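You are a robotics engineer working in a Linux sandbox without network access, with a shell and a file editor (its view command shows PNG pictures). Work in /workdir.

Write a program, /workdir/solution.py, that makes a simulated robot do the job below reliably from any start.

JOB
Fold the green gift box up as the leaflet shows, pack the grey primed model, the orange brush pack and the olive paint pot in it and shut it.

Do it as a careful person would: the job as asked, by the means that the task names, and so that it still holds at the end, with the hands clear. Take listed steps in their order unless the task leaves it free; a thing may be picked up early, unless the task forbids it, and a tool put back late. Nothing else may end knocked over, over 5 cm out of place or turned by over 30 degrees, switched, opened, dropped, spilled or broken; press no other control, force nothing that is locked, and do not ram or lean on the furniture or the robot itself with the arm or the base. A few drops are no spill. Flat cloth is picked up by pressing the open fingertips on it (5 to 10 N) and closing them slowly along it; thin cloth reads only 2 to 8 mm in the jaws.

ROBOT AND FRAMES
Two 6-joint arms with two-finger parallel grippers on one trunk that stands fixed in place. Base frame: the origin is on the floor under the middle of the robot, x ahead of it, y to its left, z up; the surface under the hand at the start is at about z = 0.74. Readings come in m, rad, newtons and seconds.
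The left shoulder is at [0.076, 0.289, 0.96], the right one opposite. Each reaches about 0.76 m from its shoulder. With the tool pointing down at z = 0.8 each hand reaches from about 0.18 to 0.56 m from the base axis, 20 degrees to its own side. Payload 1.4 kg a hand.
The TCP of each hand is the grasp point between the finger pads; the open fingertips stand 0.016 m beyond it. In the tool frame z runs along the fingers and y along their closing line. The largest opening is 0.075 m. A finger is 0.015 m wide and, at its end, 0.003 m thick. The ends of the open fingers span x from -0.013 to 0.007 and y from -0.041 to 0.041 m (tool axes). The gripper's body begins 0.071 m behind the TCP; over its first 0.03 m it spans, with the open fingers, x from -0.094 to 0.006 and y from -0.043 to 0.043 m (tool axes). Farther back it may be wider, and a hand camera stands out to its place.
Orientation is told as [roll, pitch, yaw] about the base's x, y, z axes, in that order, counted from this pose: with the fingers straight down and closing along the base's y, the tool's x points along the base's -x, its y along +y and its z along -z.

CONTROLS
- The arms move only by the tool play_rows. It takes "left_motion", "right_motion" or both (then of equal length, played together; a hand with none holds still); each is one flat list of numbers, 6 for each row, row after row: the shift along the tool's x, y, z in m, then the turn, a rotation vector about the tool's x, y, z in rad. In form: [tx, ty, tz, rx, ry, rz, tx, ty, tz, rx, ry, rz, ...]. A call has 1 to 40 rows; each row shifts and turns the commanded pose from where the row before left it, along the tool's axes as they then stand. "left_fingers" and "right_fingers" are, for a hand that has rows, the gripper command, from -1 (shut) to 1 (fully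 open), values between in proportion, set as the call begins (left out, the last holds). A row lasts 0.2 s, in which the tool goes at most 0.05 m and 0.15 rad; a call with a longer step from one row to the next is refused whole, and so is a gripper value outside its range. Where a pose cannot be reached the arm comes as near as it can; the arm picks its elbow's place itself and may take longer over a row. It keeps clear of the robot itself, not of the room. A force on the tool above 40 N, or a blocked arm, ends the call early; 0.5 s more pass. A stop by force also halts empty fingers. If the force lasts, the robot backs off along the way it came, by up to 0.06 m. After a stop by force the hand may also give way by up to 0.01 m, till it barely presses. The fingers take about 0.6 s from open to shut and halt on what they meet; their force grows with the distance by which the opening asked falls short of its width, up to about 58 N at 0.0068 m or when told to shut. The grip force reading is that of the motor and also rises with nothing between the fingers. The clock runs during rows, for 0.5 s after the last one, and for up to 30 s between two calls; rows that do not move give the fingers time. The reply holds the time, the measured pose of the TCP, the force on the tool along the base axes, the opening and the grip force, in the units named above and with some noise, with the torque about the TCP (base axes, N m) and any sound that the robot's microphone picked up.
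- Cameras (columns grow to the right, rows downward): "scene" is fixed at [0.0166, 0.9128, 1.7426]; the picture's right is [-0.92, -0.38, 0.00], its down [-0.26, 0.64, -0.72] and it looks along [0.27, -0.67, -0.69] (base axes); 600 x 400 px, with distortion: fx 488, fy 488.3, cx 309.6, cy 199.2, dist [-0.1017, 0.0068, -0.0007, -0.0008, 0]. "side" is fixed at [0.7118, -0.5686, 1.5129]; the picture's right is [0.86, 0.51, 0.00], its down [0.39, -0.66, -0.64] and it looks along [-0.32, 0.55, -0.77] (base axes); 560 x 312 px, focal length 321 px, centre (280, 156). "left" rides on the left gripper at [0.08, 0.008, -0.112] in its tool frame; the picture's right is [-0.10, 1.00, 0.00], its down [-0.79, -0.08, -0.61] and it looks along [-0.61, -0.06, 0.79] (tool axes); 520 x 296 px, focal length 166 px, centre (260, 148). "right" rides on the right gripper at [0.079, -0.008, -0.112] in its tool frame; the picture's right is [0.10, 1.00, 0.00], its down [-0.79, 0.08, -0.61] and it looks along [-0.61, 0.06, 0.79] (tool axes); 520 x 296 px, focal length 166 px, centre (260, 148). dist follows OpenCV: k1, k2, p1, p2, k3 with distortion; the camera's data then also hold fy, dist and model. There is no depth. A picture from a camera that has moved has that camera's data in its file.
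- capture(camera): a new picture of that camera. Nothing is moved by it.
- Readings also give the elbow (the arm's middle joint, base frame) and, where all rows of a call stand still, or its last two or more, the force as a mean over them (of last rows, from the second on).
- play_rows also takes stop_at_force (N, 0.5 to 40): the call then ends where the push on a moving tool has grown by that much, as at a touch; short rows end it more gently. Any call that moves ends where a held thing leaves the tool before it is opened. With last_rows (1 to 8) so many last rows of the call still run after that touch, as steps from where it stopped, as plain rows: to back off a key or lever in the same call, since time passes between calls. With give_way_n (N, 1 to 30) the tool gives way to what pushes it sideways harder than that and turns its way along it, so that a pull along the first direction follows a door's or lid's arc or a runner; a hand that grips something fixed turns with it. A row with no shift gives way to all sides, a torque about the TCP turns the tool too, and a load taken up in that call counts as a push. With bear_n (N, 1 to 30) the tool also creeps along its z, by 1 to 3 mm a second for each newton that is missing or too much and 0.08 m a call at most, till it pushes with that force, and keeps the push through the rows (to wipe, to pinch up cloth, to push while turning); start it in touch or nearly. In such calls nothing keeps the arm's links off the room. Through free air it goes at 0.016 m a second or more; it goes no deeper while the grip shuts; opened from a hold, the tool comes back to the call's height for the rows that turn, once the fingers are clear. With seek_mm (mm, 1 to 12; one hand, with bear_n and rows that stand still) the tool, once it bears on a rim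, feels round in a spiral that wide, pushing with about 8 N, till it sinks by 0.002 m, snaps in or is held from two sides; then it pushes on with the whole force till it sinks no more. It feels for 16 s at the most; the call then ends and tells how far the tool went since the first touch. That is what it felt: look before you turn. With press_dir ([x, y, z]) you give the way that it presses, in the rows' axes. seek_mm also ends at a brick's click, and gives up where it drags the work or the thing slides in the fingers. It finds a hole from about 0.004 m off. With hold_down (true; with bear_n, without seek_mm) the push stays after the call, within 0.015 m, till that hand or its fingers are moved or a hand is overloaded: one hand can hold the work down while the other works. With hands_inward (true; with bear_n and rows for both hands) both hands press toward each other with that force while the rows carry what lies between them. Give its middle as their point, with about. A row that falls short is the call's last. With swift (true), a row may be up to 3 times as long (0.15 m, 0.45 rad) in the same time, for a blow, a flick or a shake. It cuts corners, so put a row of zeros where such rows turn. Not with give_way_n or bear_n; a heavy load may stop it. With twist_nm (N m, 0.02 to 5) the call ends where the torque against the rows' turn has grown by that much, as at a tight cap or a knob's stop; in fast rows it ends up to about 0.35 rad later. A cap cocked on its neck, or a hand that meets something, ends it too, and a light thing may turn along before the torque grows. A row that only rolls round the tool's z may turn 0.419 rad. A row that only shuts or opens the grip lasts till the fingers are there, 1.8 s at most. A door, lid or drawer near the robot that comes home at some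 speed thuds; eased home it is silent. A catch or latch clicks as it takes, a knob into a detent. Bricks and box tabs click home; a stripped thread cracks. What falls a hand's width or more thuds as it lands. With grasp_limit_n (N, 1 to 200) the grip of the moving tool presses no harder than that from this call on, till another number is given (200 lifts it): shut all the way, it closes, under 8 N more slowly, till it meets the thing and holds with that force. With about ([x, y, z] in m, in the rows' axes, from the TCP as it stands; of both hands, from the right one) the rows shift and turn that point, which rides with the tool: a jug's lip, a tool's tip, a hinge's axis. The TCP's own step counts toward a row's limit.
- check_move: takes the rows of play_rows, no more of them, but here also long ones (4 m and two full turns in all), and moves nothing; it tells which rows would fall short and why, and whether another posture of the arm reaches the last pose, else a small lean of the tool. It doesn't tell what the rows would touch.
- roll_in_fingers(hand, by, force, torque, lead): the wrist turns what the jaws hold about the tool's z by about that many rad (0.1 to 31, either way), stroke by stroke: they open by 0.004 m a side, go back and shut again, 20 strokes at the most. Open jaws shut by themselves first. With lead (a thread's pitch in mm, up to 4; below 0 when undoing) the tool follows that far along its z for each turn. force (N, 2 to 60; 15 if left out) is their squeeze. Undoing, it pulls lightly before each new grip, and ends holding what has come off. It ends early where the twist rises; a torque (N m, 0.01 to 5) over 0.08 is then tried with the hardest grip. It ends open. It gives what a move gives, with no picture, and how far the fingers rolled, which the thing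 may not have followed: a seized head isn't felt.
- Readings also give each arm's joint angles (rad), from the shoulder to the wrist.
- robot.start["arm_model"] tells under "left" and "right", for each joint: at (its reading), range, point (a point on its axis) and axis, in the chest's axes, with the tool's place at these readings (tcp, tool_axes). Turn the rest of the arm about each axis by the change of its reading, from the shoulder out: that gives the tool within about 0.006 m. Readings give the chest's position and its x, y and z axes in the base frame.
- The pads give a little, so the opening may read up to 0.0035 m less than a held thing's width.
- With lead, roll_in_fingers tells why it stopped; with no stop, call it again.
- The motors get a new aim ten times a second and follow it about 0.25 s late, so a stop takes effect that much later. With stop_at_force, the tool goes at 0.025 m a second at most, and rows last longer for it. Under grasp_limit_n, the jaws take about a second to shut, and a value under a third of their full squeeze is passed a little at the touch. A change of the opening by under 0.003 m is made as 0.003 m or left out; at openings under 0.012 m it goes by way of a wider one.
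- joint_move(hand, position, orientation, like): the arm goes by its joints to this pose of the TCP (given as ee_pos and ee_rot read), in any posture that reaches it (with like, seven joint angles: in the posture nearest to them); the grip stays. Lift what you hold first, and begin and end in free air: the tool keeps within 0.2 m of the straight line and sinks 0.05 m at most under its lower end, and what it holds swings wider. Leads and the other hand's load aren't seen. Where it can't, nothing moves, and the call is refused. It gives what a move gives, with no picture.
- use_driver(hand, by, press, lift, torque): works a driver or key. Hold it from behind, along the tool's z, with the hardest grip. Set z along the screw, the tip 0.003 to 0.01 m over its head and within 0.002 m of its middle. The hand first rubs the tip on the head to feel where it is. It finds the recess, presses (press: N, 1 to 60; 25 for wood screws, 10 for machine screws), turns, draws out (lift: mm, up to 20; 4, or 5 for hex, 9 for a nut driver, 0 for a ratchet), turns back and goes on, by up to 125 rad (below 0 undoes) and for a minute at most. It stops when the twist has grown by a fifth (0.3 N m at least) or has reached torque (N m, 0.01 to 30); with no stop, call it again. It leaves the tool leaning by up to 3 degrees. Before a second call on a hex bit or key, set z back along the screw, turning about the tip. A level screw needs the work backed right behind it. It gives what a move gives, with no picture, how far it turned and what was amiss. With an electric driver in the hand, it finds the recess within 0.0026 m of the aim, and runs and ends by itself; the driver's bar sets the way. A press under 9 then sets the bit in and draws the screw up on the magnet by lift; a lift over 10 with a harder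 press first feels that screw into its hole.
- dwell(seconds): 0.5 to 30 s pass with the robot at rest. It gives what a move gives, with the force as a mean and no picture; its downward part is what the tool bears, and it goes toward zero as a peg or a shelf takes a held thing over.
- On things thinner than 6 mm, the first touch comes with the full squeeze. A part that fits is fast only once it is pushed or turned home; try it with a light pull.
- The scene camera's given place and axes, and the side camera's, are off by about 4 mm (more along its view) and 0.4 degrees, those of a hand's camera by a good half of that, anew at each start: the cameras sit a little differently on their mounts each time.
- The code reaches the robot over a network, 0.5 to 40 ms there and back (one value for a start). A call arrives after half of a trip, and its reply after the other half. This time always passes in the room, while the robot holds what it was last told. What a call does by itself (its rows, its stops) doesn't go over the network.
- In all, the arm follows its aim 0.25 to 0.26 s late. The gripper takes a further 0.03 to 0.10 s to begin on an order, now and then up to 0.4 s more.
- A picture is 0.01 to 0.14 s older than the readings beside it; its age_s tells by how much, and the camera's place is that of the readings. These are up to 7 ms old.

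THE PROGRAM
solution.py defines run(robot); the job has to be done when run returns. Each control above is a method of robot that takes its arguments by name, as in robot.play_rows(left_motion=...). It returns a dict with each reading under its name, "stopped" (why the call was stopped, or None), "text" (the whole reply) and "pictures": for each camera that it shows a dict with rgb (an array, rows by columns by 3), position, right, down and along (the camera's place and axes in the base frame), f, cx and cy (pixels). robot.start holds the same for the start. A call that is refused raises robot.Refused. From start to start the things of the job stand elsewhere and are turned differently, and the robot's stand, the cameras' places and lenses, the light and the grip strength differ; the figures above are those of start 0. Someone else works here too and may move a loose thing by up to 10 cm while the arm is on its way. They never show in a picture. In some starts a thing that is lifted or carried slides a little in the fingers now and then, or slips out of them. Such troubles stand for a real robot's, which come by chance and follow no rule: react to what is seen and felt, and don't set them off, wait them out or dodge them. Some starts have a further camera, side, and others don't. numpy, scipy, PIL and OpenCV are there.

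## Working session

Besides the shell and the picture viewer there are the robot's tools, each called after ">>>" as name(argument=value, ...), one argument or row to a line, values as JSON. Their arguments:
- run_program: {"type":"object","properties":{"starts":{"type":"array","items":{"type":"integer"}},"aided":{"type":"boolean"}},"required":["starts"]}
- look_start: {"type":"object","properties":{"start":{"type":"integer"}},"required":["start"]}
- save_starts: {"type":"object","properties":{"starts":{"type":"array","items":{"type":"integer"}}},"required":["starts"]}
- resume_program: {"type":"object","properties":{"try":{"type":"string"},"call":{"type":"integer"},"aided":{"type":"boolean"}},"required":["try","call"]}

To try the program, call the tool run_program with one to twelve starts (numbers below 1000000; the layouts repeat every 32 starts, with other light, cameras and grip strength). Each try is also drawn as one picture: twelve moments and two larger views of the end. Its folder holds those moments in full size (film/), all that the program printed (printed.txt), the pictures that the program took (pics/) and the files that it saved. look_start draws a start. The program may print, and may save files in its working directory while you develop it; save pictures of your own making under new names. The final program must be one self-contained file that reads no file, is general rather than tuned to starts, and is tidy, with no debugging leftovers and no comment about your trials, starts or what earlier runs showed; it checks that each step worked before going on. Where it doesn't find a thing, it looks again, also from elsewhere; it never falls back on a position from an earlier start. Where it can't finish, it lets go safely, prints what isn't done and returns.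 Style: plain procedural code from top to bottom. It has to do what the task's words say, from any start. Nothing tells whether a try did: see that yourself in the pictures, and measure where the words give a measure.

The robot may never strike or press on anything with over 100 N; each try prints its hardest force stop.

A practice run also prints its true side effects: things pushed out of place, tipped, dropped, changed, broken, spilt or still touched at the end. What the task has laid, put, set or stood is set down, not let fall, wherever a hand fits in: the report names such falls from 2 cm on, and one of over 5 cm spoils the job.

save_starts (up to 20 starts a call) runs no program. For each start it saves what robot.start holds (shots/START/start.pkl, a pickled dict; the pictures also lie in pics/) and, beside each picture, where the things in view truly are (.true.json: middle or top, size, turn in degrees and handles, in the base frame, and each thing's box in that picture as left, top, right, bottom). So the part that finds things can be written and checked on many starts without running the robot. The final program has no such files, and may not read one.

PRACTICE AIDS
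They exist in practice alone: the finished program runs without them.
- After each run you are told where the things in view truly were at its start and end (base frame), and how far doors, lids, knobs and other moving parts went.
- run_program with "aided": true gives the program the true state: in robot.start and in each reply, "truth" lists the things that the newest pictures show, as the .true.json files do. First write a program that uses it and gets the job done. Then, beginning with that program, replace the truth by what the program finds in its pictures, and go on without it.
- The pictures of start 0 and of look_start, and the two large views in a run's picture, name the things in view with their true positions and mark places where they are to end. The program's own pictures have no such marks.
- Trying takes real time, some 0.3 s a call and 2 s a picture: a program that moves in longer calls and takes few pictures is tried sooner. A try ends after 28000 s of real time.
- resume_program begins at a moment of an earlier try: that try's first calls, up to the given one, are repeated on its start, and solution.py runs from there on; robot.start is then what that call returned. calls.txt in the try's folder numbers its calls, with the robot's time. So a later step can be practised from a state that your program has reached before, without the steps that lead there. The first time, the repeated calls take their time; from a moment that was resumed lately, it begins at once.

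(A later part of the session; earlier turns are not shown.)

```bash
cd /workdir; cat src/b_card.py src/d_plan.py src/e_move.py
```

```text
# ---------------------------------------------------------------- the card

CARD = 0.0028
# Half of the blank (mm): each panel's parent, a point of its crease with the way outward (degrees), and its outline.
HALF_PANELS = {
    'floor': (None, (0, 0, 0), [(0, -76.6), (91.4, -76.6), (91.4, 76.6), (0, 76.6)]),
    'side': ('floor', (91.4, 0, 0), [(91.4, -74), (139.5, -74), (139.5, 74), (91.4, 74)]),
    'front ear': ('side', (116, -73.2, -90), [(94, -73.2), (94, -132), (127, -132), (138, -112), (138, -73.2)]),
    'back ear': ('side', (116, 73.2, 90), [(138, 73.2), (138, 111), (127, 131), (94, 131), (94, 73.2)]),
    'front wall': ('floor', (0, -76.6, -90), [(0, -125.7), (91, -125.7), (91, -76.6), (0, -76.6)]),
    'wall top': ('front wall', (0, -125.7, -90), [(0, -132.4), (88, -132.4), (88, -125.7), (0, -125.7)]),
    'inner wall': ('wall top', (0, -132.4, -90),
                   [(0, -178), (33, -178), (34, -181), (66, -181), (67, -178), (85, -178), (88, -132.4), (0, -132.4)]),
    'back wall': ('floor', (0, 76.6, 90), [(0, 76.6), (90, 76.6), (90, 125.6), (0, 125.6)]),
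    'lid': ('back wall', (0, 125.6, 90), [(0, 125.6), (87, 125.6), (87, 268.4), (0, 268.4)]),
    'wing': ('lid', (87, 212, 0), [(87, 133), (97, 137), (108, 148), (118, 163), (126, 177), (126, 247), (87, 261)]),
    'flap': ('lid', (0, 268.4, 90), [(0, 268.4), (82, 268.4), (70, 309), (0, 309)])}


def inside(outline, points):
    """How far each point lies inside an outline (m)."""
    return np.array([cv2.pointPolygonTest(np.float32(outline[:, :2] * 1000), (x * 1000, y * 1000), True) for x, y, *_ in points]) / 1000


def face_points(outline, spacing):
    x, y = grid(*[np.linspace(a, b, int((b - a) / spacing) + 2) for a, b in zip(outline.min(0)[:2], outline.max(0)[:2])])
    points = np.c_[x, y, 0 * x]
    return points[inside(outline, points) > -0.001]


def make_panels():
    """The blank's panels; 'near' and 'far' are as the robot sees them when the lid lies to its left."""
    panels = {}
    for name, (parent, (x, y, outward), half) in HALF_PANELS.items():
        half = np.array(half) / 1000
        for sign, prefix in ((1, 'far '), (-1, 'near ')) if half[0, 0] else ((1, ''),):
            outline = (half * [sign, 1])[::sign] if prefix else np.r_[half[1:-1], half[-2:0:-1] * [-1, 1]]
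            outline = np.c_[outline, np.zeros(len(outline))]
            panels[prefix + name] = SimpleNamespace(
                parent=prefix + parent if parent == 'side' else parent, crease=np.array([sign * x, y, 0]) / 1000,
                axes=turn(2, np.radians(outward + 180 * (sign < 0 and outward == 0))), outline=outline,
                fine=face_points(outline, 0.007), coarse=face_points(outline, 0.018))
    return panels


PANELS = make_panels()
HINGES = list(PANELS)[1:]


def frames(box, folds):
    """For each panel, the turn and the shift that carry its points from the flat blank to the room.

    Besides the creases' angles, folds may hold 'pitch' and 'roll', by which the floor is tipped up on its front or a side crease."""
    M, origin = lying(box)
    pitch, roll = folds.get('pitch', 0), folds.get('roll', 0)
    tipped, foot = turn(0, np.radians(pitch)) @ turn(1, -np.radians(roll)), np.array([-0.0914 * np.sign(roll), -0.078, 0])
    placed = {'floor': (M @ tipped, origin + CARD / 2 * UP + M @ (foot - tipped @ foot))}
    for name in HINGES:
        panel = PANELS[name]
        R, t = placed[panel.parent]
        fold = panel.axes @ turn(1, -np.radians(folds[name])) @ panel.axes.T
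        placed[name] = R @ fold, t + R @ (panel.crease - fold @ panel.crease)
    return placed


def card_points(box, folds, kind='coarse', without=()):
    return np.concatenate([getattr(PANELS[name], kind) @ R.T + t for name, (R, t) in frames(box, folds).items() if name not in without])


def standing(points):
    return points[points[:, 2] > TABLE + 0.012]


def crease_frame(box, folds, name, own=False):
    """A point of a panel's crease and the axes (out, along, up) there, on the panel's parent or on the panel itself."""
    panel = PANELS[name]
    M, t = frames(box, folds)[name if own else panel.parent]
    return M @ panel.crease + t, M @ panel.axes


# ---------------------------------------------------------------- planning

GOOD = 0.8
LEANS = range(-36, 37, 12)


def step(out, up, tilt=0, push=(0, 0), finger=0, back=0, along=0, folds=None, across=1):
    """A pose of the hand in axes (out, along, up), with its jaws across the line 'along'.

    out, up: the working point (mm); tilt: of the fingers toward out (degrees); push: out and up (N), and along;
    finger: the working point's place between the fingertips (mm outward); back: a retreat along the fingers (mm);
    folds: the creases that differ from the present ones at this step; across: 0 turns the jaws along the line."""
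    return SimpleNamespace(point=np.array([out, 0, up]) / 1000, tilt=tilt, push=np.array([push[0], along, push[1]], float),
                           finger=finger / 1000, back=back / 1000, folds=folds or {}, across=across)


def polar(angle, radius, tilt=None, **more):
    """A step on a panel that stands at this angle to its parent, by default with the fingers in the panel's plane."""
    return step(radius * cos(angle), radius * sin(angle), angle - 90 if tilt is None else tilt, **more)


def make_ways(S, hands, places, steps, flip, lean, cost, opening, tilt=0.0, low_corner=False):
    """One way through the steps for each flip of the camera's side and lean about the jaws' line.

    places has an origin and axes for each step. With low_corner, the working point is the fingertip's lowest corner."""
    points, turns, tips, forces = [], [], [], []
    corner = np.clip(np.sin(lean) * flip / 0.1, -1, 1) * 0.0075 * low_corner
    for (origin, axes), s in zip(places, steps):
        turns.append(axes @ turn(1, -np.radians(s.tilt + tilt)) @ turn(0, lean) @ turn(2, -flip * s.across * np.pi / 2) @ DOWNWARD)
        points.append(origin + apply(axes, s.point) - s.back * turns[-1][..., 2])
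        tips.append(TIP + np.c_[-corner, flip * s.finger, 0 * corner])
        forces.append(apply(axes, s.push) + 0 * points[-1])
    states = [{**S.folds, **s.folds} for s in steps]
    return SimpleNamespace(hands=hands, box=S.box, poses=[np.stack(a, 1) for a in (points, turns, tips, forces)], opening=opening,
                           cost=cost + 0 * lean, room=np.ones(len(lean)), states=states,
                           card=np.concatenate([card_points(S.box, folds, 'outline') for folds in states]))


def keep_off_card(S, ways, part, touched=(), opening=0.0, margin=0.0005, states=None):
    """Marks down the ways in which, at these steps, the fingers meet a panel other than the touched ones or the palm meets any."""
    for k in part:
        point, R, tip = [a[:, k] for a in ways.poses[:3]]
        tcp, R = np.float32(point - apply(R, tip)), np.float32(R)
        for folds in states or [ways.states[k]]:
            fine, coarse = card_points(S.box, folds, 'fine', touched), standing(card_points(S.box, folds))
            fine = np.float32(standing(fine[gap(spheres(fine, 0)[:, None], spheres(np.unique(point.round(2), axis=0), 0)) < 0.1]))
            fingers = finger_gap((fine - tcp[:, None]) @ R, opening).min(-1, initial=1)
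            palm = palm_gap((np.float32(coarse) - tcp[:, None]) @ R).min(-1, initial=1)
            ways.room = np.minimum(ways.room, (np.minimum(fingers, palm - 0.004) - margin) / 0.003)
    return ways


def crease_ways(S, name, steps, shifts=(0,), leans=LEANS, opening=0.04, hands=SIDE, own=False, flips=(1, -1), best_lean=0):
    """Ways through steps at a panel's crease, shifted along it (mm); the first shift and best_lean are preferred."""
    shift, flip, lean = grid(np.array(shifts) / 1000, flips, np.radians(leans))
    places = [crease_frame(S.box, {**S.folds, **s.folds}, name, own) for s in steps]
    places = [(origin + shift[:, None] * axes[:, 1], axes) for origin, axes in places]
    cost = 0.4 * np.abs(np.abs(lean) - np.radians(best_lean)) + 2 * np.abs(shift - shift[0])
    return make_ways(S, hands, places, steps, flip, lean, cost, opening, low_corner=PANELS[name].parent == 'floor' and not own)


def hold_ways(S, spots, push, lines=(0, 45, 90, 135), states=None, hands=SIDE, leans=(0, -18, 18, -36, 36)):
    """Ways to pin the card to the table with shut fingers at one of the spots (mm), pushing as given in the box's axes."""
    k, line, flip, lean = grid(np.arange(len(spots)), np.radians(lines), (1, -1), np.radians(leans))
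    place = carried(np.c_[spots, np.zeros(len(spots))] / 1000, S.box)[k], turn(2, S.box[2] + line)
    steps = [step(0, 60), step(0, 11), step(0, 3, push=(0, -4)), step(0, 3)]
    ways = make_ways(S, hands, [place] * 4, steps, flip, lean, 0.3 * np.abs(lean), 0.0, low_corner=True)
    ways.poses[3][:, 3] = turn(2, S.box[2]) @ push
    ways.spot = np.array(spots)[k]
    return keep_off_card(S, keep_off_card(S, ways, [0], margin=0.002), [3], margin=0.004, states=states)


def moved(poses, old, new):
    """Poses that ride along as the box goes from old to new; new may have one pose for each step."""
    (A, a), (B, b) = lying(old), lying(new)
    M = B @ A.T
    return [apply(M, poses[0] - a) + b, M @ poses[1], poses[2], apply(M, poses[3])]


def rate(S, hand, poses, opening, room=1.0, things=()):
    """How well the arm can do each row of poses (GOOD is with ease, 0 not at all), and its spheres as it truly stands and as commanded."""
    points, R, tips, forces = poses
    true = backward(hand, points - apply(R, tips), R)
    backing = np.where((forces[..., 2] < -2.5) & (points[..., 2] < TABLE + 0.07), points[..., 0] - S.edge, 1).min(-1)
    score = np.minimum(np.minimum(room, backing / 0.025), joint_room(true).min(-1) / 0.15 + 0.5)
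    k = np.flatnonzero(score > 0)
    joints = np.stack(aim(S, hand, *[a[k] for a in poses]), 1)
    lag = length(np.diff(forward(hand, joints)[0], axis=1)).max((1, 2))
    score[k] = np.min([score[k], joint_room(joints).min((1, 2)) / 0.15, (0.108 - lag) / 0.02], 0)
    joints[:, 0] = true[k]
    shapes, k = balls(hand, joints[score[k] > 0], opening), k[score[k] > 0]
    bulk = shapes[:, 0, :, FINGER_BALLS:]
    over = (bulk[..., 2] - bulk[..., 3]).min((1, 2)) - TABLE
    clear = np.minimum(wall_gap(S, shapes[:, 0]), gap(shapes[:, 0], np.concatenate([NOTHING, *things]))).min(1)
    score[k] = np.min([score[k], (body_gap(hand, shapes).min((1, 2)) - 0.005) / 0.02, (over - 0.008) / 0.012, clear / 0.01], 0)
    return np.minimum(score, GOOD), dict(zip(k, shapes))


def options(S, sets, box, things=()):
    """The ways of these sets that a hand can do with the box at this pose, the best first; those tried in vain come later."""
    found = []
    for ways in sets:
        poses = moved(ways.poses, ways.box, box)
        for hand in ways.hands:
            score, shapes = rate(S, hand, poses, ways.opening, ways.room, things)
            found += [SimpleNamespace(hand=hand, index=k, box=box, poses=[a[k] for a in poses], opening=ways.opening, shape=shapes[k],
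                                      score=score[k], cost=ways.cost[k] / 2 + 0.12 * S.tried.count((hand, k)), at=None, extra=np.zeros(6))
                      for k in np.flatnonzero(score > 0)]
    return sorted(found, key=lambda way: way.cost - way.score)


def moved_points(S, points, box):
    M, origin = lying(S.box)
    return carried(np.atleast_2d(points - origin) @ M, box).reshape(np.shape(points))


def card_room(S, points, box):
    """How well points of the card keep off the robot and the furniture, and the card stays on the table, with the box at this pose."""
    points, middle = moved_points(S, points, box), moved_points(S, card_points(S.box, S.folds), box).mean(0)
    return min((plate_gap(points).min() - 0.004) / 0.015, wall_gap(S, spheres(points, 0)) / 0.012, (min(middle[0], box[0]) - S.edge - 0.035) / 0.03)


def job(work, aid=(), meet=(slice(None), [3]), in_line=(0, 1.0), then=()):
    """Sets of ways for the working hand and for the aiding hand, and the jobs that must follow with the box in the same place.

    meet: the steps of each at which the hands must keep apart; in_line: an axis of the box, and how far apart along it the hands may push."""
    return SimpleNamespace(work=work, aid=aid, meet=meet, in_line=in_line, then=then)


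def choose(S, task, box, things=()):
    """The score and the best way, or pair of ways, for a job with the box at this pose."""
    limit = min([card_room(S, task.work[0].card, box)] + [choose(S, later, box, things)[0] for later in task.then])
    workers = options(S, task.work, box, things) if limit > 0 else []
    if not workers or not task.aid:
        return (min(limit, workers[0].score), workers[:1]) if workers else (0, [])
    helpers, best, top = options(S, task.aid, box, things), (0, []), -0.5
    axis = turn(2, box[2])[:, task.in_line[0]]
    for way in workers[:40]:
        near = [h for h in helpers if h.hand != way.hand and min(way.score, h.score) - way.cost - h.cost > top
                and abs((h.poses[0][-1] - way.poses[0][2]) @ axis) <= task.in_line[1]][:100]
        if near:
            apart = gap(np.array([h.shape[:, task.meet[1]].reshape(-1, 4) for h in near]), way.shape[:, task.meet[0]])
            for helper, space in zip(near, (apart - 0.008) / 0.022):
                score = min(way.score, helper.score, space)
                if score > 0 and score - way.cost - helper.cost > top:
                    top, best = score - way.cost - helper.cost, (min(score, limit), [way, helper])
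    return best


# ---------------------------------------------------------------- moving

def rows_through(starts, goals, speed):
    """Rows that lead the commands of one or both arms through lists of joint angles; speed is in m a row."""
    rows, now = {hand: [] for hand in goals}, dict(starts)
    for k, pace in enumerate(np.broadcast_to(speed, max(len(g) for g in goals.values()))):
        ends, count = {hand: g[min(k, len(g) - 1)] for hand, g in goals.items()}, 1
        for hand, end in ends.items():
            p, R = forward(hand, np.linspace(now[hand], end, 9))
            count = max(count, 8 * length(np.diff(p, axis=0)).max() / pace, 8 * Rotation.from_matrix(inverse(R[:-1]) @ R[1:]).magnitude().max() / 0.14)
        for hand, end in ends.items():
            p, R = forward(hand, np.linspace(now[hand], end, int(np.ceil(count)) + 1))
            rows[hand] += np.c_[apply(inverse(R[:-1]), np.diff(p, axis=0)), Rotation.from_matrix(inverse(R[:-1]) @ R[1:]).as_rotvec()].tolist()
            now[hand] = end
    return rows


def play(S, goals, speed=0.02, still=0, jaws=None, **options):
    """Moves one or both arms through lists of joint angles, with the jaws set to this opening as they begin."""
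    rows = {hand: r + [[0.0] * 6] * still for hand, r in rows_through(S.command, goals, speed).items()}
    for hand in goals:
        S.command[hand] = goals[hand][-1]
        if jaws is not None:
            options[hand + '_fingers'] = float(np.clip(jaws / 0.0375 - 1, -1, 1))
    for k in range(0, len(rows[hand]), 40):
        S.reply = S.robot.play_rows(**{h + '_motion': sum(r[k:k + 40], []) for h, r in rows.items()}, **options)
        S.sounds += str(S.reply.get('heard', ''))
        trouble = S.reply['stopped'] or next((f'{key}: {value}' for key, value in S.reply.items() if 'out of reach' in key), None)
        if trouble:
            S.adrift.update(SIDE)
            raise Miss(trouble)


def settle(S):
    """After a stop, makes each arm's command known again, by a move of its joints to where it stands."""
    for hand in sorted(S.adrift):
        p, R = read_pose(S, hand)
        yaw, pitch, roll = Rotation.from_matrix(R @ DOWNWARD).as_euler('ZYX')
        S.command[hand] = read_joints(S, hand)
        try:
            S.reply = S.robot.joint_move(hand=hand, position=p.tolist(), orientation=[roll, pitch, yaw], like=S.reply[hand + '_joint angles'])
            S.adrift.remove(hand)
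        except S.robot.Refused:
            continue


def wait(S, seconds):
    S.reply = S.robot.dwell(seconds=seconds)


def arm_now(S, hand):
    return balls(hand, np.array([S.command[hand], read_joints(S, hand) + S.offset[hand]]), width(S, hand)).reshape(-1, 4)


def obstacles(S, hand):
    return np.concatenate([spheres(standing(card_points(S.box, S.folds)), 0.004), arm_now(S, OTHER[hand]) + [0, 0, 0, 0.012], *item_spheres(S)])


def air(S, hand, q, opening, things):
    """How much free air there is round a hand at these joint angles."""
    b = balls(hand, q + S.offset[hand], opening)
    return np.min([gap(b, things), wall_gap(S, b), body_gap(hand, b) + 0.005, (b[..., 2] - b[..., 3]).min(-1) - TABLE - 0.01], 0)


def route(S, hand, goal, jaws=None, load=NOTHING, **options):
    """Moves a hand through free air to these joint angles, round the card, the things and the other arm.

    The jaws open at once, but close only at the end of the way; load is a held thing in the tool frame."""
    things, start, opening, random = obstacles(S, hand), S.command[hand], max(width(S, hand), jaws or 0), np.random.default_rng(0)

    def cost(vias):
        knots = np.r_[[start], vias, [goal]]
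        path = np.concatenate([np.linspace(a, b, int(np.abs(b - a).max() / 0.06) + 2) for a, b in zip(knots, knots[1:])])
        room, (tcp, R) = air(S, hand, path, opening, things), forward(hand, path + S.offset[hand])
        if len(load):
            b = np.dstack([tcp[:, None] + load[:, :3] @ inverse(R), np.tile(load[:, 3], (len(path), 1))])
            room = np.minimum(room, np.minimum(gap(b, things), wall_gap(S, b))) + 0.015
        need = np.min([0.03 + 0 * room, room[0] + 0.2 * length(tcp - tcp[0]), room[-1] + 0.2 * length(tcp - tcp[-1])], 0)
        lack = np.maximum(need - room, 0)
        return (lack ** 2).sum() * 4000 + length(np.diff(knots, axis=0)).sum() + 100 * np.maximum(0.04 - joint_room(vias), 0).sum(), lack.max()

    def shifted(q, back, rise):
        p, R = forward(hand, q)
        other = backward(hand, p - back * R[:, 2] + max(TABLE + rise - p[2], 0) * UP, R)
        return other if joint_room(other) > 0.04 else q

    ends = [(0, 0), (0.04, 0), (0, 0.09), (0, 0.14), (0.08, 0.2)]
    best = min([np.array([shifted(start, *a), shifted(goal, *b)]) for a in ends for b in ends], key=lambda vias: cost(vias)[0])
    least = cost(best)
    for k in range(300):
        if least[1] < 0.004:
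            break
        trial = best + random.normal(0, (0.12 if len(load) else 0.35) * 0.994 ** k, (2, 6)) * (random.random((2, 6)) < 0.4)
        outcome = cost(trial)
        if outcome[0] < least[0]:
            best, least = trial, outcome
    if jaws is not None and jaws < width(S, hand) - 0.003:
        play(S, {hand: best}, 0.045)
        best, options['still'] = [], 3
    play(S, {hand: [*best, goal]}, 0.02 if len(load) else 0.045, jaws=jaws, **options)


def home(hand):
    return backward(hand, np.array([0.27, 0.42 * SIDE[hand], 1.0]), turn(1, -0.25) @ DOWNWARD)


def camera_joints(S, hand, eye, target, heading):
    """Joint angles that put a hand's camera at eye, with target in the clear part of its picture; heading is where the picture's foot points."""
    ahead = (target - eye) / length(target - eye)[..., None]
    across = np.cross(ahead, -turn(2, heading)[..., 0])
    across /= length(across)[..., None]
    R = np.stack([np.cross(across, ahead), across, ahead], -1) @ turn(1, 0.42)
    return backward(hand, eye - R @ S.mount[hand][0], R) - S.offset[hand]


def view_from(S, hand, eye, target, heading):
    """A list with a view of the table at target from as near to this place and heading (degrees) as is free; empty if nothing near is."""
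    changes = np.stack(grid(np.arange(-0.2, 0.11, 0.04), np.arange(-0.36, 0.37, 0.04), (-0.04, 0, 0.04), (0, -20, 20, -40, 40)), 1)
    changes = changes[np.argsort(length(changes * [1, 1, 1.2, 0.003]))]
    q = camera_joints(S, hand, eye + changes[:, :3], np.r_[target[:2], TABLE], np.radians(heading + changes[:, 3]))
    q = q[joint_room(q) > 0.1][:200]
    free = q[air(S, hand, q, 0.0, obstacles(S, hand)) > 0.035]
    if len(free):
        route(S, hand, free[0], 0.0, still=2, grasp_limit_n=200)
    return [take_view(S, hand) for _ in free[:1]]


def joints_of(S, way, steps):
    """The joint readings and commands for these steps of a way, where the box, or the item that the way is for, now stands."""
    return aim(S, way.hand, *[a[list(steps)] for a in moved(way.poses, way.box, S.box if way.at is None else way.at)])


def within_lag(hand, place, command):
    """The command, drawn so near to the joints' place that the arm does not count as blocked."""
    lag = length(forward(hand, command)[0] - forward(hand, place)[0])
    return place + (command - place) / max(lag / 0.096, 1)


def follow(S, way, steps, speed=0.02, fix=0, **options):
    """Plays steps of a way; fix is how often the joints' friction is then made up for."""
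    rest, command = joints_of(S, way, steps)
    play(S, {way.hand: command}, speed, **options)
    for _ in range(fix):
        now = read_joints(S, way.hand)
        play(S, {way.hand: [within_lag(way.hand, now, S.command[way.hand] + 0.7 * (rest[-1] - now))]}, speed)


def together(S, parts, speed=0.015, **options):
    """Plays steps of two ways at once; parts has each way with its steps."""
    play(S, {way.hand: joints_of(S, way, steps)[1] for way, steps in parts}, speed, **options)


def steer(S, parts, speed=0.008):
    """Like together, but after each move the hands make up for how far they have fallen short, and keep that up from then on."""
    short = {way.hand: 0 for way, _ in parts}
    for k in np.repeat(range(len(parts[0][1])), 2):
        aims = [(way, *np.ravel(joints_of(S, way, [steps[k]])).reshape(2, 6)) for way, steps in parts]
        play(S, {way.hand: [within_lag(way.hand, rest - short[way.hand], command + way.extra)] for way, rest, command in aims}, speed, still=1)
        for way, rest, _ in aims:
            short[way.hand] = rest - read_joints(S, way.hand)
            way.extra += 0.6 * short[way.hand]
            way.extra /= max(1, length(forward(way.hand, rest + way.extra)[0] - forward(way.hand, rest)[0]) / 0.035)


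def make_room(S, way):
    """Sends the other hand away if it is near where this way leads."""
    other = OTHER[way.hand]
    if gap(way.shape.reshape(-1, 4), arm_now(S, other)) < 0.05:
        route(S, other, home(other))


def arrive(S, way, jaws=None):
    route(S, way.hand, joints_of(S, way, [0])[1][0], way.opening if jaws is None else jaws, still=1, grasp_limit_n=200)


def withdraw(S, hand):
    p, R = forward(hand, S.command[hand])
    back = backward(hand, p - 0.05 * R[:, 2] + 0.01 * UP, R)
    if p[2] < TABLE + 0.2 and joint_room(back) > 0.03:
        play(S, {hand: [back]}, 0.015)
    route(S, hand, home(hand))


def let_go(S):
    """After a mishap: takes the load off both hands, opens them a little and draws them back."""
    for attempt in range(5):
        try:
            settle(S)
            for hand in SIDE:
                if attempt == 0:
                    play(S, {hand: [read_joints(S, hand)]}, 0.02, 3, min(width(S, hand) + 0.016, 0.075), grasp_limit_n=200)
            for hand in list(SIDE)[::(-1) ** attempt]:
                withdraw(S, hand)
            if not S.adrift:
                return
        except Miss:
            continue
```

```bash
cd /workdir; cat src/h_look.py src/j_box.py; cat dev/shim.py; cat dev/r1.py dev/r4.py; cat tmp/ed.py
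```

```text
# ---------------------------------------------------------------- looking

# For the left hand (the right one mirrors them): the camera's place, the point looked at, and the heading.
ROOM_VIEWS = (((0.36, 0.33, 1.08), (0.45, 0.12), -80), ((0.24, 0.22, 1.1), (0.42, 0.05), -30), ((0.25, 0.1, 1.12), (0.6, 0.1), 0),
              ((0.36, 0.12, 1.08), (0.45, 0.25), 70), ((0.25, 0.33, 1.1), (0.38, 0.36), 10))
# The same, with the camera's place and the point looked at counted from the box.
BLANK_VIEWS = (((-0.12, 0.2, 0.3), (0, 0.02), -50), ((0.04, 0.2, 0.24), (0.02, 0.06), -110), ((-0.15, 0.04, 0.2), (-0.02, 0.06), 0),
               ((0, 0, 0.24), (0.02, 0.1), 70), ((-0.04, 0.02, 0.22), (0.06, -0.04), -40))
BOX_VIEWS = (((-0.12, 0.22, 0.31), (0, 0.01), -50), ((0.03, 0.24, 0.27), (0, 0), -95), ((-0.16, 0.05, 0.3), (0, 0), -10))


def tour(S, places, origin=(0, 0, 0)):
    views = []
    for hand, side in SIDE.items():
        if len(places) > 1:
            route(S, OTHER[hand], home(OTHER[hand]))
        for eye, target, heading in places:
            views += view_from(S, hand, np.add(origin, np.multiply(eye, [1, side, 1])), np.add(origin[:2], np.multiply(target, [1, side])), side * heading)
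    return views


def over_box(S):
    return np.r_[card_points(S.box, S.folds).mean(0)[:2], TABLE]


def take_bearings(S, places, near_box):
    """Looks at the flat blank from many places and calibrates both arms on it; gives the views."""
    for _ in range(3):
        views = tour(S, places, over_box(S) if near_box else (0, 0, 0))
        guesses = [(S.box, (0.125, 0.125, 0.6))] if near_box else [((0.47, 0.15, yaw), (0.2, 0.35, np.pi / 2)) for yaw in (0, np.pi)]
        boxes = [search_box(views[1::3], S.folds, *guess, 0.025) for guess in guesses]
        sightings = max([[seen for seen in (sight_blank(S, view, box) for view in views) if seen] for box in boxes], key=len)
        if all(sum(seen.hand == hand for seen in sightings) >= 2 for hand in SIDE) and np.percentile(calibrate(S, S.rounds + [sightings]), 85) < 8:
            S.rounds.append(sightings)
            for view in views:
                place_camera(S, view)
            return views
    raise GiveUp('the flat blank was not found')


def spot_items(S, views, names, least=0.42):
    for name in names:
        pose, quality = find_item(S, views, name, (0.5, 0, 0), (0.3, 0.46))
        S.items.pop(name, None)
        if quality > least:
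            S.items[name] = pose


def seek_item(S, name):
    """Looks for an item all over the table, from other places each time."""
    for places, least in ((ROOM_VIEWS[1::3], 0.48), (ROOM_VIEWS[::2], 0.4), (ROOM_VIEWS, 0.3)):
        spot_items(S, tour(S, places), [name], least)
        if name in S.items:
            return
    raise GiveUp(f'the {name} was not found')


def survey(S):
    views = take_bearings(S, ROOM_VIEWS, False)
    low = map_table(S, views)
    spot_items(S, views[1::2] + views[-2:-1], ITEMS)
    for name in ITEMS:
        if name not in S.items:
            seek_item(S, name)
    for x, y, _, radius in np.concatenate(item_spheres(S)):
        low &= length(CELLS[..., :2] - [x, y]) > radius + 0.04
    S.low = distance_to(ndimage.binary_opening(low, iterations=3))
    S.surveyed = True


def look(S):
    """Finds the box's pose and the angles of its creases anew."""
    views, guesses = [], [S.folds]
    if S.folds['lid'] > 25:
        guesses += [{**S.folds, 'back wall': 90, 'lid': 90, 'flap': 88}, {**S.folds, 'back wall': 45, 'lid': 10}]
    if 'inner wall' in S.creased and rolled(S) > 60:
        guesses += [{**S.folds, 'front wall': 49, 'wall top': 52, 'inner wall': 55}]
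    for places in BOX_VIEWS:
        views += tour(S, [places], over_box(S))
        fit = max([fit_folded(S, views, S.box, folds) for folds in guesses], key=lambda f: f.merit)
        if fit.found.sum() < 0.65 * fit.due.sum():
            other = fit_folded(S, views, search_box(views, S.folds, S.box, (0.12, 0.12, 0.7), 0.015), S.folds)
            fit = max(fit, other, key=lambda f: f.merit)
        if fit.found.sum() > max(0.6 * fit.due.sum(), 45):
            break
    if fit.found.sum() < max(0.45 * fit.due.sum(), 30):
        raise GiveUp('the box was lost from sight')
    S.box = fit.box
    S.folds.update({name: fit.folds[name] for name in S.creased})


def glance(S, hand):
    """Checks from where a hand is that the box is still in its place."""
    fit = fit_card([take_view(S, hand)], S.box, S.folds, np.r_[0.004, 0.004, 0.02, np.full(len(HINGES), 0.02)], (0.001, 0.003), (6, 4, 3, 2))
    if fit.due.sum() > 20 and fit.found.sum() < 0.3 * fit.due.sum():
        raise Miss('the box is not where it was')
    return fit


def begin(robot):
    S = SimpleNamespace(robot=robot, reply=robot.start, white={}, offset={}, mount={}, command={}, adrift=set(SIDE), sounds='', rounds=[], surveyed=False,
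                        box=np.array([0.45, 0.15, 0]), folds={name: 0.0 for name in HINGES + ['roll']}, creased=set(), items={}, packed={},
                        tries=0, tried=[], edge=0.15, tall=0.55 - CELLS[..., 0], low=np.ones(CELLS.shape[:2]))
    for hand in SIDE:
        (p, R), picture = read_pose(S, hand), robot.start['pictures'][hand]
        S.mount[hand] = (picture['position'] - p) @ R, R.T @ np.c_[picture['right'], picture['down'], picture['along']]
        S.offset[hand], S.command[hand] = np.zeros(6), read_joints(S, hand)
    S.given_mount = dict(S.mount)
    return S
# ---------------------------------------------------------------- moving the box

ENOUGH = 0.45


def usual_place(S, stage):
    """Where both hands reach best for the sides (stage 0), the walls (1) and the lid (2)."""
    x, y, yaw = ((0.41, 0.085, 33), (0.4, 0.04, -5), (0.42, 0.04, 17))[stage]
    return np.array([max(x, S.edge + 0.105), y, np.radians(yaw)])


def best_place(S, tasks, usual):
    """The pose of the box, not far from the usual one, at which the hardest of these jobs is easiest."""
    things, known, best = item_spheres(S), {}, (0, 0, 0)

    def merit(k):
        if k not in known:
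            score = min(choose(S, task, usual + np.multiply(k, [0.015, 0.02, 0.12]), things)[0] for task in tasks)
            known[k] = min(score, 0.7) - 0.025 * length(k), score
        return known[k]

    moves = sorted(zip(*grid(range(-4, 4), range(-3, 3), range(-3, 3))), key=length)
    for k in moves:
        if 0.7 - 0.025 * length(k) < merit(best)[0] or (len(known) > 90 and merit(best)[1] > 0.25):
            break
        best = max(best, k, key=merit)
    return merit(best)[1], usual + np.multiply(best, [0.015, 0.02, 0.12])


def box_path(S, goal):
    """Poses that lead the box to goal, turning it about the middle of the card."""
    middle = (over_box(S) - lying(S.box)[1]) @ turn(2, S.box[2])
    ends = [np.r_[carried([middle], pose)[0, :2], yaw] for pose, yaw in ((S.box, S.box[2]), (goal, S.box[2] + wrap(goal[2] - S.box[2])))]
    return np.array([np.r_[carried([-middle], pose)[0, :2], pose[2]] for pose in np.linspace(*ends, 5)])


def path_room(S, path):
    points, things = card_points(S.box, S.folds, 'outline'), np.concatenate([NOTHING, *item_spheres(S)])
    rooms = [min(card_room(S, points, pose), gap(spheres(moved_points(S, card_points(S.box, S.folds), pose), 0), things) / 0.012) for pose in path]
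    return min(rooms[1:]) - min(rooms[0] - 0.3, 0)


def slide_holds(S, path, count):
    """One hold, or two well apart, with which the hands can slide the card along path; None if there are none."""
    spots = np.array([(x, y, 0) for x in (0, -60, 60) for y in (-155, -100, -40, 40, 100, 165, 240)]) / 1000
    k, line, flip, lean = grid(np.arange(len(spots)), np.arange(4) * np.pi / 4, (1, -1), np.radians([0, -18, 18, -34, 34, -47, 47]))
    points = carried(spots, path)[:, k]
    steps = [step(0, 60), step(0, 11), step(0, 3, push=(0, -4))] + [step(0, 3, push=(0, -11))] * 7 + [step(0, 3), step(0, 60)]
    ways = make_ways(S, SIDE, [(points[j], turn(2, line)) for j in (0, 0, 0, 0, 0, 1, 2, 3, 4, 4, 4, 4)], steps, flip, lean, 0.3 * np.abs(lean), 0.0, low_corner=True)
    heading = np.gradient(points, axis=0).transpose(1, 0, 2)
    ways.poses[3][:, 4:9] += 4.6 * heading / np.maximum(length(heading), 0.002)[..., None]
    holds, best = options(S, [keep_off_card(S, ways, [0, 3], margin=0.003)], S.box, item_spheres(S)), {}
    if count == 1:
        return [way for way in holds if way.score > 0.25 and length(way.poses[0][3] - over_box(S)) < 0.1][:1]
    for way in holds:
        best.setdefault((way.hand, k[way.index]), []).append(way)
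    pairs = []
    for a, b in ((a, b) for (h, i), A in best.items() for (g, j), B in best.items() if h < g and length(spots[i] - spots[j]) > 0.11 for a in A[:2] for b in B[:2]):
        score = min(a.score, b.score, *[(gap(a.shape[:, j].reshape(-1, 4), b.shape[:, j]) - 0.015) / 0.03 for j in (3, 6, 9)])
        pairs.append((score > 0.25, score - a.cost - b.cost + 2 * min(length(a.poses[0][3] - b.poses[0][3]), 0.25), len(pairs), (a, b)))
    return max(pairs)[3] if pairs and max(pairs)[0] else None


def strokes(S, goal):
    """Paths toward goal, the longest and straightest first."""
    shift, turned = moved_points(S, over_box(S), goal) - over_box(S), wrap(goal[2] - S.box[2])
    for share in min(1.2, 0.8 / max(abs(turned), 0.01)) * np.array([1, 0.8, 0.6, 0.4, 0.25]):
        for aside in ((0, 0), (-0.03, 0), (0, -0.04), (-0.06, 0), (0.03, 0), (-0.03, -0.06), (0, 0.04))[:1 if share > 0.9 else None]:
            pivot = np.r_[(over_box(S) + share * shift)[:2] + aside, S.box[2] + share * turned]
            path = box_path(S, np.r_[carried([(lying(S.box)[1] - over_box(S)) @ turn(2, S.box[2])], pivot)[0, :2], pivot[2]])
            if path_room(S, path) > 0.2:
                yield path


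def slide(S, goal):
    """Slides the card toward goal as far as the hands reach in one stroke: under both, or else, without turning it, under one."""
    for count, end in ((2, goal), (1, np.r_[goal[:2], S.box[2]])):
        for path in strokes(S, end):
            holds = slide_holds(S, path, count)
            if holds:
                for way in holds:
                    make_room(S, way)
                    pin(S, way)
                together(S, [(way, range(4, 12)) for way in holds], [0.015] + [0.006] * 4 + [0.015, 0.025, 0.03])
                S.box = path[3] + 0.3 * (path[4] - path[3])
                return
    raise GiveUp('the blank cannot be slid to where it can be folded')


def drag(S, goal):
    """Draws the box to goal by a wall that stands; False if none can be held all the way."""
    path, sets = box_path(S, goal), []
    for name in ['front wall'] if S.folds['front wall'] > 80 else [name for name in SIDES if S.folds[name] > 60]:
        grip = [step(-3.3, 25, back=back) if name == 'front wall' else polar(S.folds[name], 28, back=back) for back in [55] + [0] * 5 + [55]]
        ways = crease_ways(S, name, grip, (0, -25, 25), range(-30, 31, 15), 0.04)
        keep_off_card(S, ways, [1], (name, *FRONT), 0.04)
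        ways.poses = moved(ways.poses, S.box, path[[0, 0, 1, 2, 3, 4, 4]])
        sets.append(ways)
    for way in options(S, sets, S.box, item_spheres(S))[:1] if path_room(S, path) > 0 else ():
        if way.score > 0.25:
            make_room(S, way)
            arrive(S, way)
            follow(S, way, [1], fix=1)
            grip_card(S, way, 1)
            follow(S, way, range(2, 6), 0.012, fix=1)
            play(S, {way.hand: [S.command[way.hand]]}, still=2, jaws=0.035)
            follow(S, way, [6])
            S.box = path[-1]
            return True
    return False


def move_box(S, goal):
    for _ in range(10):
        if length((goal - S.box)[:2]) < 0.008 and abs(wrap(goal[2] - S.box[2])) < 0.06:
            return
        if not drag(S, goal):
            slide(S, goal)
        look(S)


def bring_blank(S):
    look(S)
    move_box(S, best_place(S, [sweep_job(S), near_side_job(S)], usual_place(S, 0))[1])
    take_bearings(S, BLANK_VIEWS, True)


def prepare(S, stage, make, *details):
    """The ways to do a job, after the box is moved to a better place for it if need be."""
    for _ in range(3):
        task = make(S, *details)
        score, ways = choose(S, task, S.box, item_spheres(S))
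        if score >= ENOUGH:
            break
        better, goal = best_place(S, [task], usual_place(S, stage))
        if better < score + 0.12 and score > 0.1 or better <= 0:
            break
        move_box(S, goal)
        ways = []
    if not ways:
        score, ways = choose(S, make(S, *details), S.box, item_spheres(S))
    if not ways:
        raise GiveUp('the hands do not reach the box as they must')
    for way in ways:
        S.tried.append((way.hand, way.index))
        make_room(S, way)
    return ways


# ================= dev shim
import pickle, time, os, traceback
np.set_printoptions(precision=3, suppress=True, linewidth=200)
class Spy:
    def __init__(s, r): s.r = r; s.start = r.start; s.Refused = r.Refused; s.truth = {}; s.log = open('log.txt', 'a'); s.read = open('readings.txt', 'a'); s.note(r.start); s.n = 0
    def note(s, r):
        for t in r.get('truth', []):
            s.truth[t['name'].replace('green gift box', '').strip() or 'box'] = dict(t, time=r.get('time'))
    def __getattr__(s, n):
        def f(**k):
            r = getattr(s.r, n)(**k); s.note(r); s.n += 1; s.last = r
            if n != 'capture': print(s.n, f"{r['time']:.1f}", n, *[f"{h[0]} {np.array(r[h + '_ee_pos']) * 1e3 // 1} F{np.round(r[h + '_contact_force'])} w{r[h + '_gripper_width'] * 1e3:.1f}" for h in SIDE], r.get('heard', ''), file=s.read, flush=True)
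            for l in r.get('text', '').split('\n'):
                if l.strip() and not l.startswith(('time', 'left_', 'right_', 'chest', 'left joints', 'right joints', 'truth', 'taken', 'stops so far')): print('  >>', n, r.get('time'), l[:200], file=s.log, flush=True)
            return r
        return f
def dump(S, name):
    pickle.dump({**{k: v for k, v in S.__dict__.items() if k not in ('robot', 'reply')}, 'when': S.reply['time']}, open(name + '.pkl', 'wb'))
def load(robot, path):
    return SimpleNamespace(robot=robot, reply=robot.start, **pickle.load(open(path, 'rb')))
_take_view = take_view
def take_view(S, hand):
    view = _take_view(S, hand)
    os.makedirs('views', exist_ok=True)
    pickle.dump(dict(reply={k: v for k, v in S.reply.items() if k not in ('text', 'pictures', 'truth')}, shot=S.robot.last, hand=hand, command=dict(S.command), offset=dict(S.offset), mount=dict(S.mount), given=S.given_mount, box=S.box, folds=dict(S.folds),
                     creased=set(S.creased), truth=dict(S.robot.truth), white=dict(S.white)), open(f'views/{len(os.listdir("views")):03d}.pkl', 'wb'))
    return view
SHORT={'near side':'NS','far side':'FS','near front ear':'NF','far front ear':'FF','near back ear':'NB','far back ear':'FB','front wall':'FW','wall top':'WT','inner wall':'IW','back wall':'BW','lid':'LID','near wing':'NW','far wing':'FWi','flap':'FL'}
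def tname(n): return n.replace('near','left').replace('far','right').replace('wing','lid wing').replace('flap','lid flap')
def say(S, *a):
    print(f"{S.reply['time']:.0f}s", *a, file=S.robot.log, flush=True)
def report(S):
    T = S.robot.truth; s = f"box {S.box[0]:.3f} {S.box[1]:.3f} {np.degrees(wrap(S.box[2])):.0f}"
    if 'box' in T:
        s += ' off ' + str(np.r_[(S.box[:2] - T['box']['centre'][:2]) * 1e3, np.degrees(wrap(S.box[2] - np.radians(T['box']['yaw'])))].round(1))
    for n, k in SHORT.items():
        t = T.get(tname(n), {}).get('now')
        if n in S.creased or abs((t or 0) - S.folds[n]) > 14 and t is not None: s += f" {k}={S.folds[n]:.0f}" + ('' if t is None or abs(t - S.folds[n]) < 2.5 else f"({t:.0f})")
    return s
def traced(name, after=None):
    f = globals()[name]
    def g(S, *a, **k):
        if not after: say(S, name, *[x.round(3) if isinstance(x, np.ndarray) else x for x in a if isinstance(x, (str, int, np.ndarray))])
        try: r = f(S, *a, **k)
        except (Miss, GiveUp) as e:
            if not getattr(e, 'told', 0): say(S, '!!', type(e).__name__, e, [x.name + ':' + str(x.lineno) for x in traceback.extract_tb(e.__traceback__) if x.name != 'g'][:4]); e.told = 1
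            raise
        if after: say(S, ' ', name, after(S, r, *a))
        return r
    globals()[name] = g
for n in ('raise_far_side', 'raise_near_side', 'press_side', 'fold_ear', 'raise_front', 'straighten', 'roll_in', 'raise_back', 'twist', 'shut', 'slide', 'carry_item', 'draw_near', 'seek_item', 'move_box', 'let_go'): traced(n)
traced('look', lambda S, r: report(S))
traced('take_bearings', lambda S, r, *a: f"{len(S.rounds[-1])} {report(S)} " + str({h[0]: np.degrees(S.offset[h]).round(1).tolist() for h in SIDE}))
traced('survey', lambda S, r: f"edge {S.edge:.3f} " + str({n: p.round(3).tolist() for n, p in S.items.items()}))
traced('prepare', lambda S, r, *a: ' '.join(f'{w.hand[0]}{w.index}:{w.score:.2f}' for w in r))
traced('best_place', lambda S, r, *a: f'{r[0]:.2f} {r[1]}')
traced('sight_item', lambda S, r, h, n, sp: f'{r*1e3:.0f} {S.items[n]}')
traced('glance', lambda S, r, h: f'{r.found.sum():.0f}/{r.due.sum():.0f} {((r.box - S.box) * [1e3, 1e3, 57]).round(1)}')

_until = until; _until.__defaults__ = (4, look)
def until(S, *a, **k):
    dump(S, f"s{S.robot.n:04d}"); return _until(S, *a, **k)
def start_no(): return os.getcwd().split('_start')[-1]
def find_state(robot):
    import glob
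    for f in sorted(glob.glob(f'/workdir/runs/*_start{start_no()}/s*.pkl'))[::-1]:
        if os.path.getsize(f) and abs(pickle.load(open(f, 'rb')).get('when', -9) - robot.start['time']) < 0.35: return f
SNAPS = []
def snap(S, label='', cams=('scene', 'side')):
    ims = []; keep = S.reply
    for c in cams:
        try: p = S.robot.capture(camera=c)['pictures'][c]
        except Exception: continue
        A = np.c_[p['right'], p['down'], p['along']]; l = (np.r_[S.box[:2], TABLE + 0.06] - p['position']) @ A; u, v = p['f'] * l[:2] / l[2] + [p['cx'], p['cy']]; r = p['f'] * 0.2 / l[2]
        ims.append(cv2.warpAffine(np.uint8(p['rgb']), np.array([[120 / r, 0, 120 - u * 120 / r], [0, 120 / r, 120 - v * 120 / r]]), (240, 240), flags=cv2.INTER_CUBIC))
    im = np.concatenate(ims); cv2.putText(im, str(label), (2, 14), 0, 0.5, (255, 255, 0)); SNAPS.append(im)
    rows = [np.concatenate((SNAPS[k:k + 6] + [0 * im] * 6)[:6], 1) for k in range(0, len(SNAPS), 6)]; cv2.imwrite('snaps.png', np.concatenate(rows)[..., ::-1])
    T = S.robot.truth; b = T.get('box'); M = turn(2, S.box[2]); out = []
    for h in SIDE:
        p, f = felt(S, h); out.append(f"{h[0]} {((p - lying(S.box)[1]) @ M * 1e3).round().astype(int)} f{(f @ M).round(1)}")
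    say(S, label, f"box {b['centre'][0]:.3f} {b['centre'][1]:.3f} {b['centre'][2]:.3f} {b['yaw']:.0f}", *[f"{SHORT[n]}{T[tname(n)]['now']:.0f}" for n in WATCH if tname(n) in T], *out)
WATCH = ['back wall', 'lid', 'flap', 'near wing', 'far wing', 'near back ear', 'far back ear']
def go(robot, first=0, last=99, state=None):
    robot = Spy(robot); S = load(robot, state or find_state(robot)) if first else begin(robot); t = time.time()
    try:
        for k, stage in list(enumerate(STAGES))[first:last + 1]:
            dump(S, f'stage{k}'); say(S, f'## {k} {stage.__name__} call {robot.n} real {time.time() - t:.0f}'); stage(S)
        dump(S, f'stage{k + 1}'); let_go(S); print('done', stage.__name__, robot.n, report(S))
    except (GiveUp, Miss) as e:
        print('gave up', stage.__name__, e, report(S)); dump(S, 'end')
    except Exception:
        print(traceback.format_exc()[-600:]); dump(S, 'end')
    return S
def run(robot): go(robot)
WATCH[:] = ['back wall', 'lid', 'flap', 'near wing', 'far wing', 'wall top', 'inner wall']
_play = play; ON = [0]
def play(S, goals, *a, **k):
    _play(S, goals, *a, **k)
    if ON[0]:
        ON[0] += 1
        if ON[0] % 2 == 0: snap(S, ON[0], ('scene',))
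_steer = steer
def steer(S, *a, **k):
    ON[0] = 1; snap(S, 'go', ('scene',)); _steer(S, *a, **k); ON[0] = 0
def run(robot):
    robot = Spy(robot); S = load(robot, find_state(robot)); S.tried = []
    shut(S); snap(S, 'end', ('scene',))
import re
def _p(p): return p if '/' in p else '/workdir/src/'+p.replace('.py','')+'.py'
def sub(p,a,b,n=1):
    p=_p(p); s=open(p).read(); assert s.count(a)>=1,(p,a); open(p,'w').write(s.replace(a,b) if n==0 else s.replace(a,b,n))
def redef(p,name,text):
    p=_p(p); s=open(p).read(); a=s.index(f'def {name}('); m=re.search(r'\n\n\n(?=\S)',s[a:]); b=a+m.start() if m else len(s.rstrip('\n'))
    open(p,'w').write(s[:a]+text.strip('\n')+s[b:])
```

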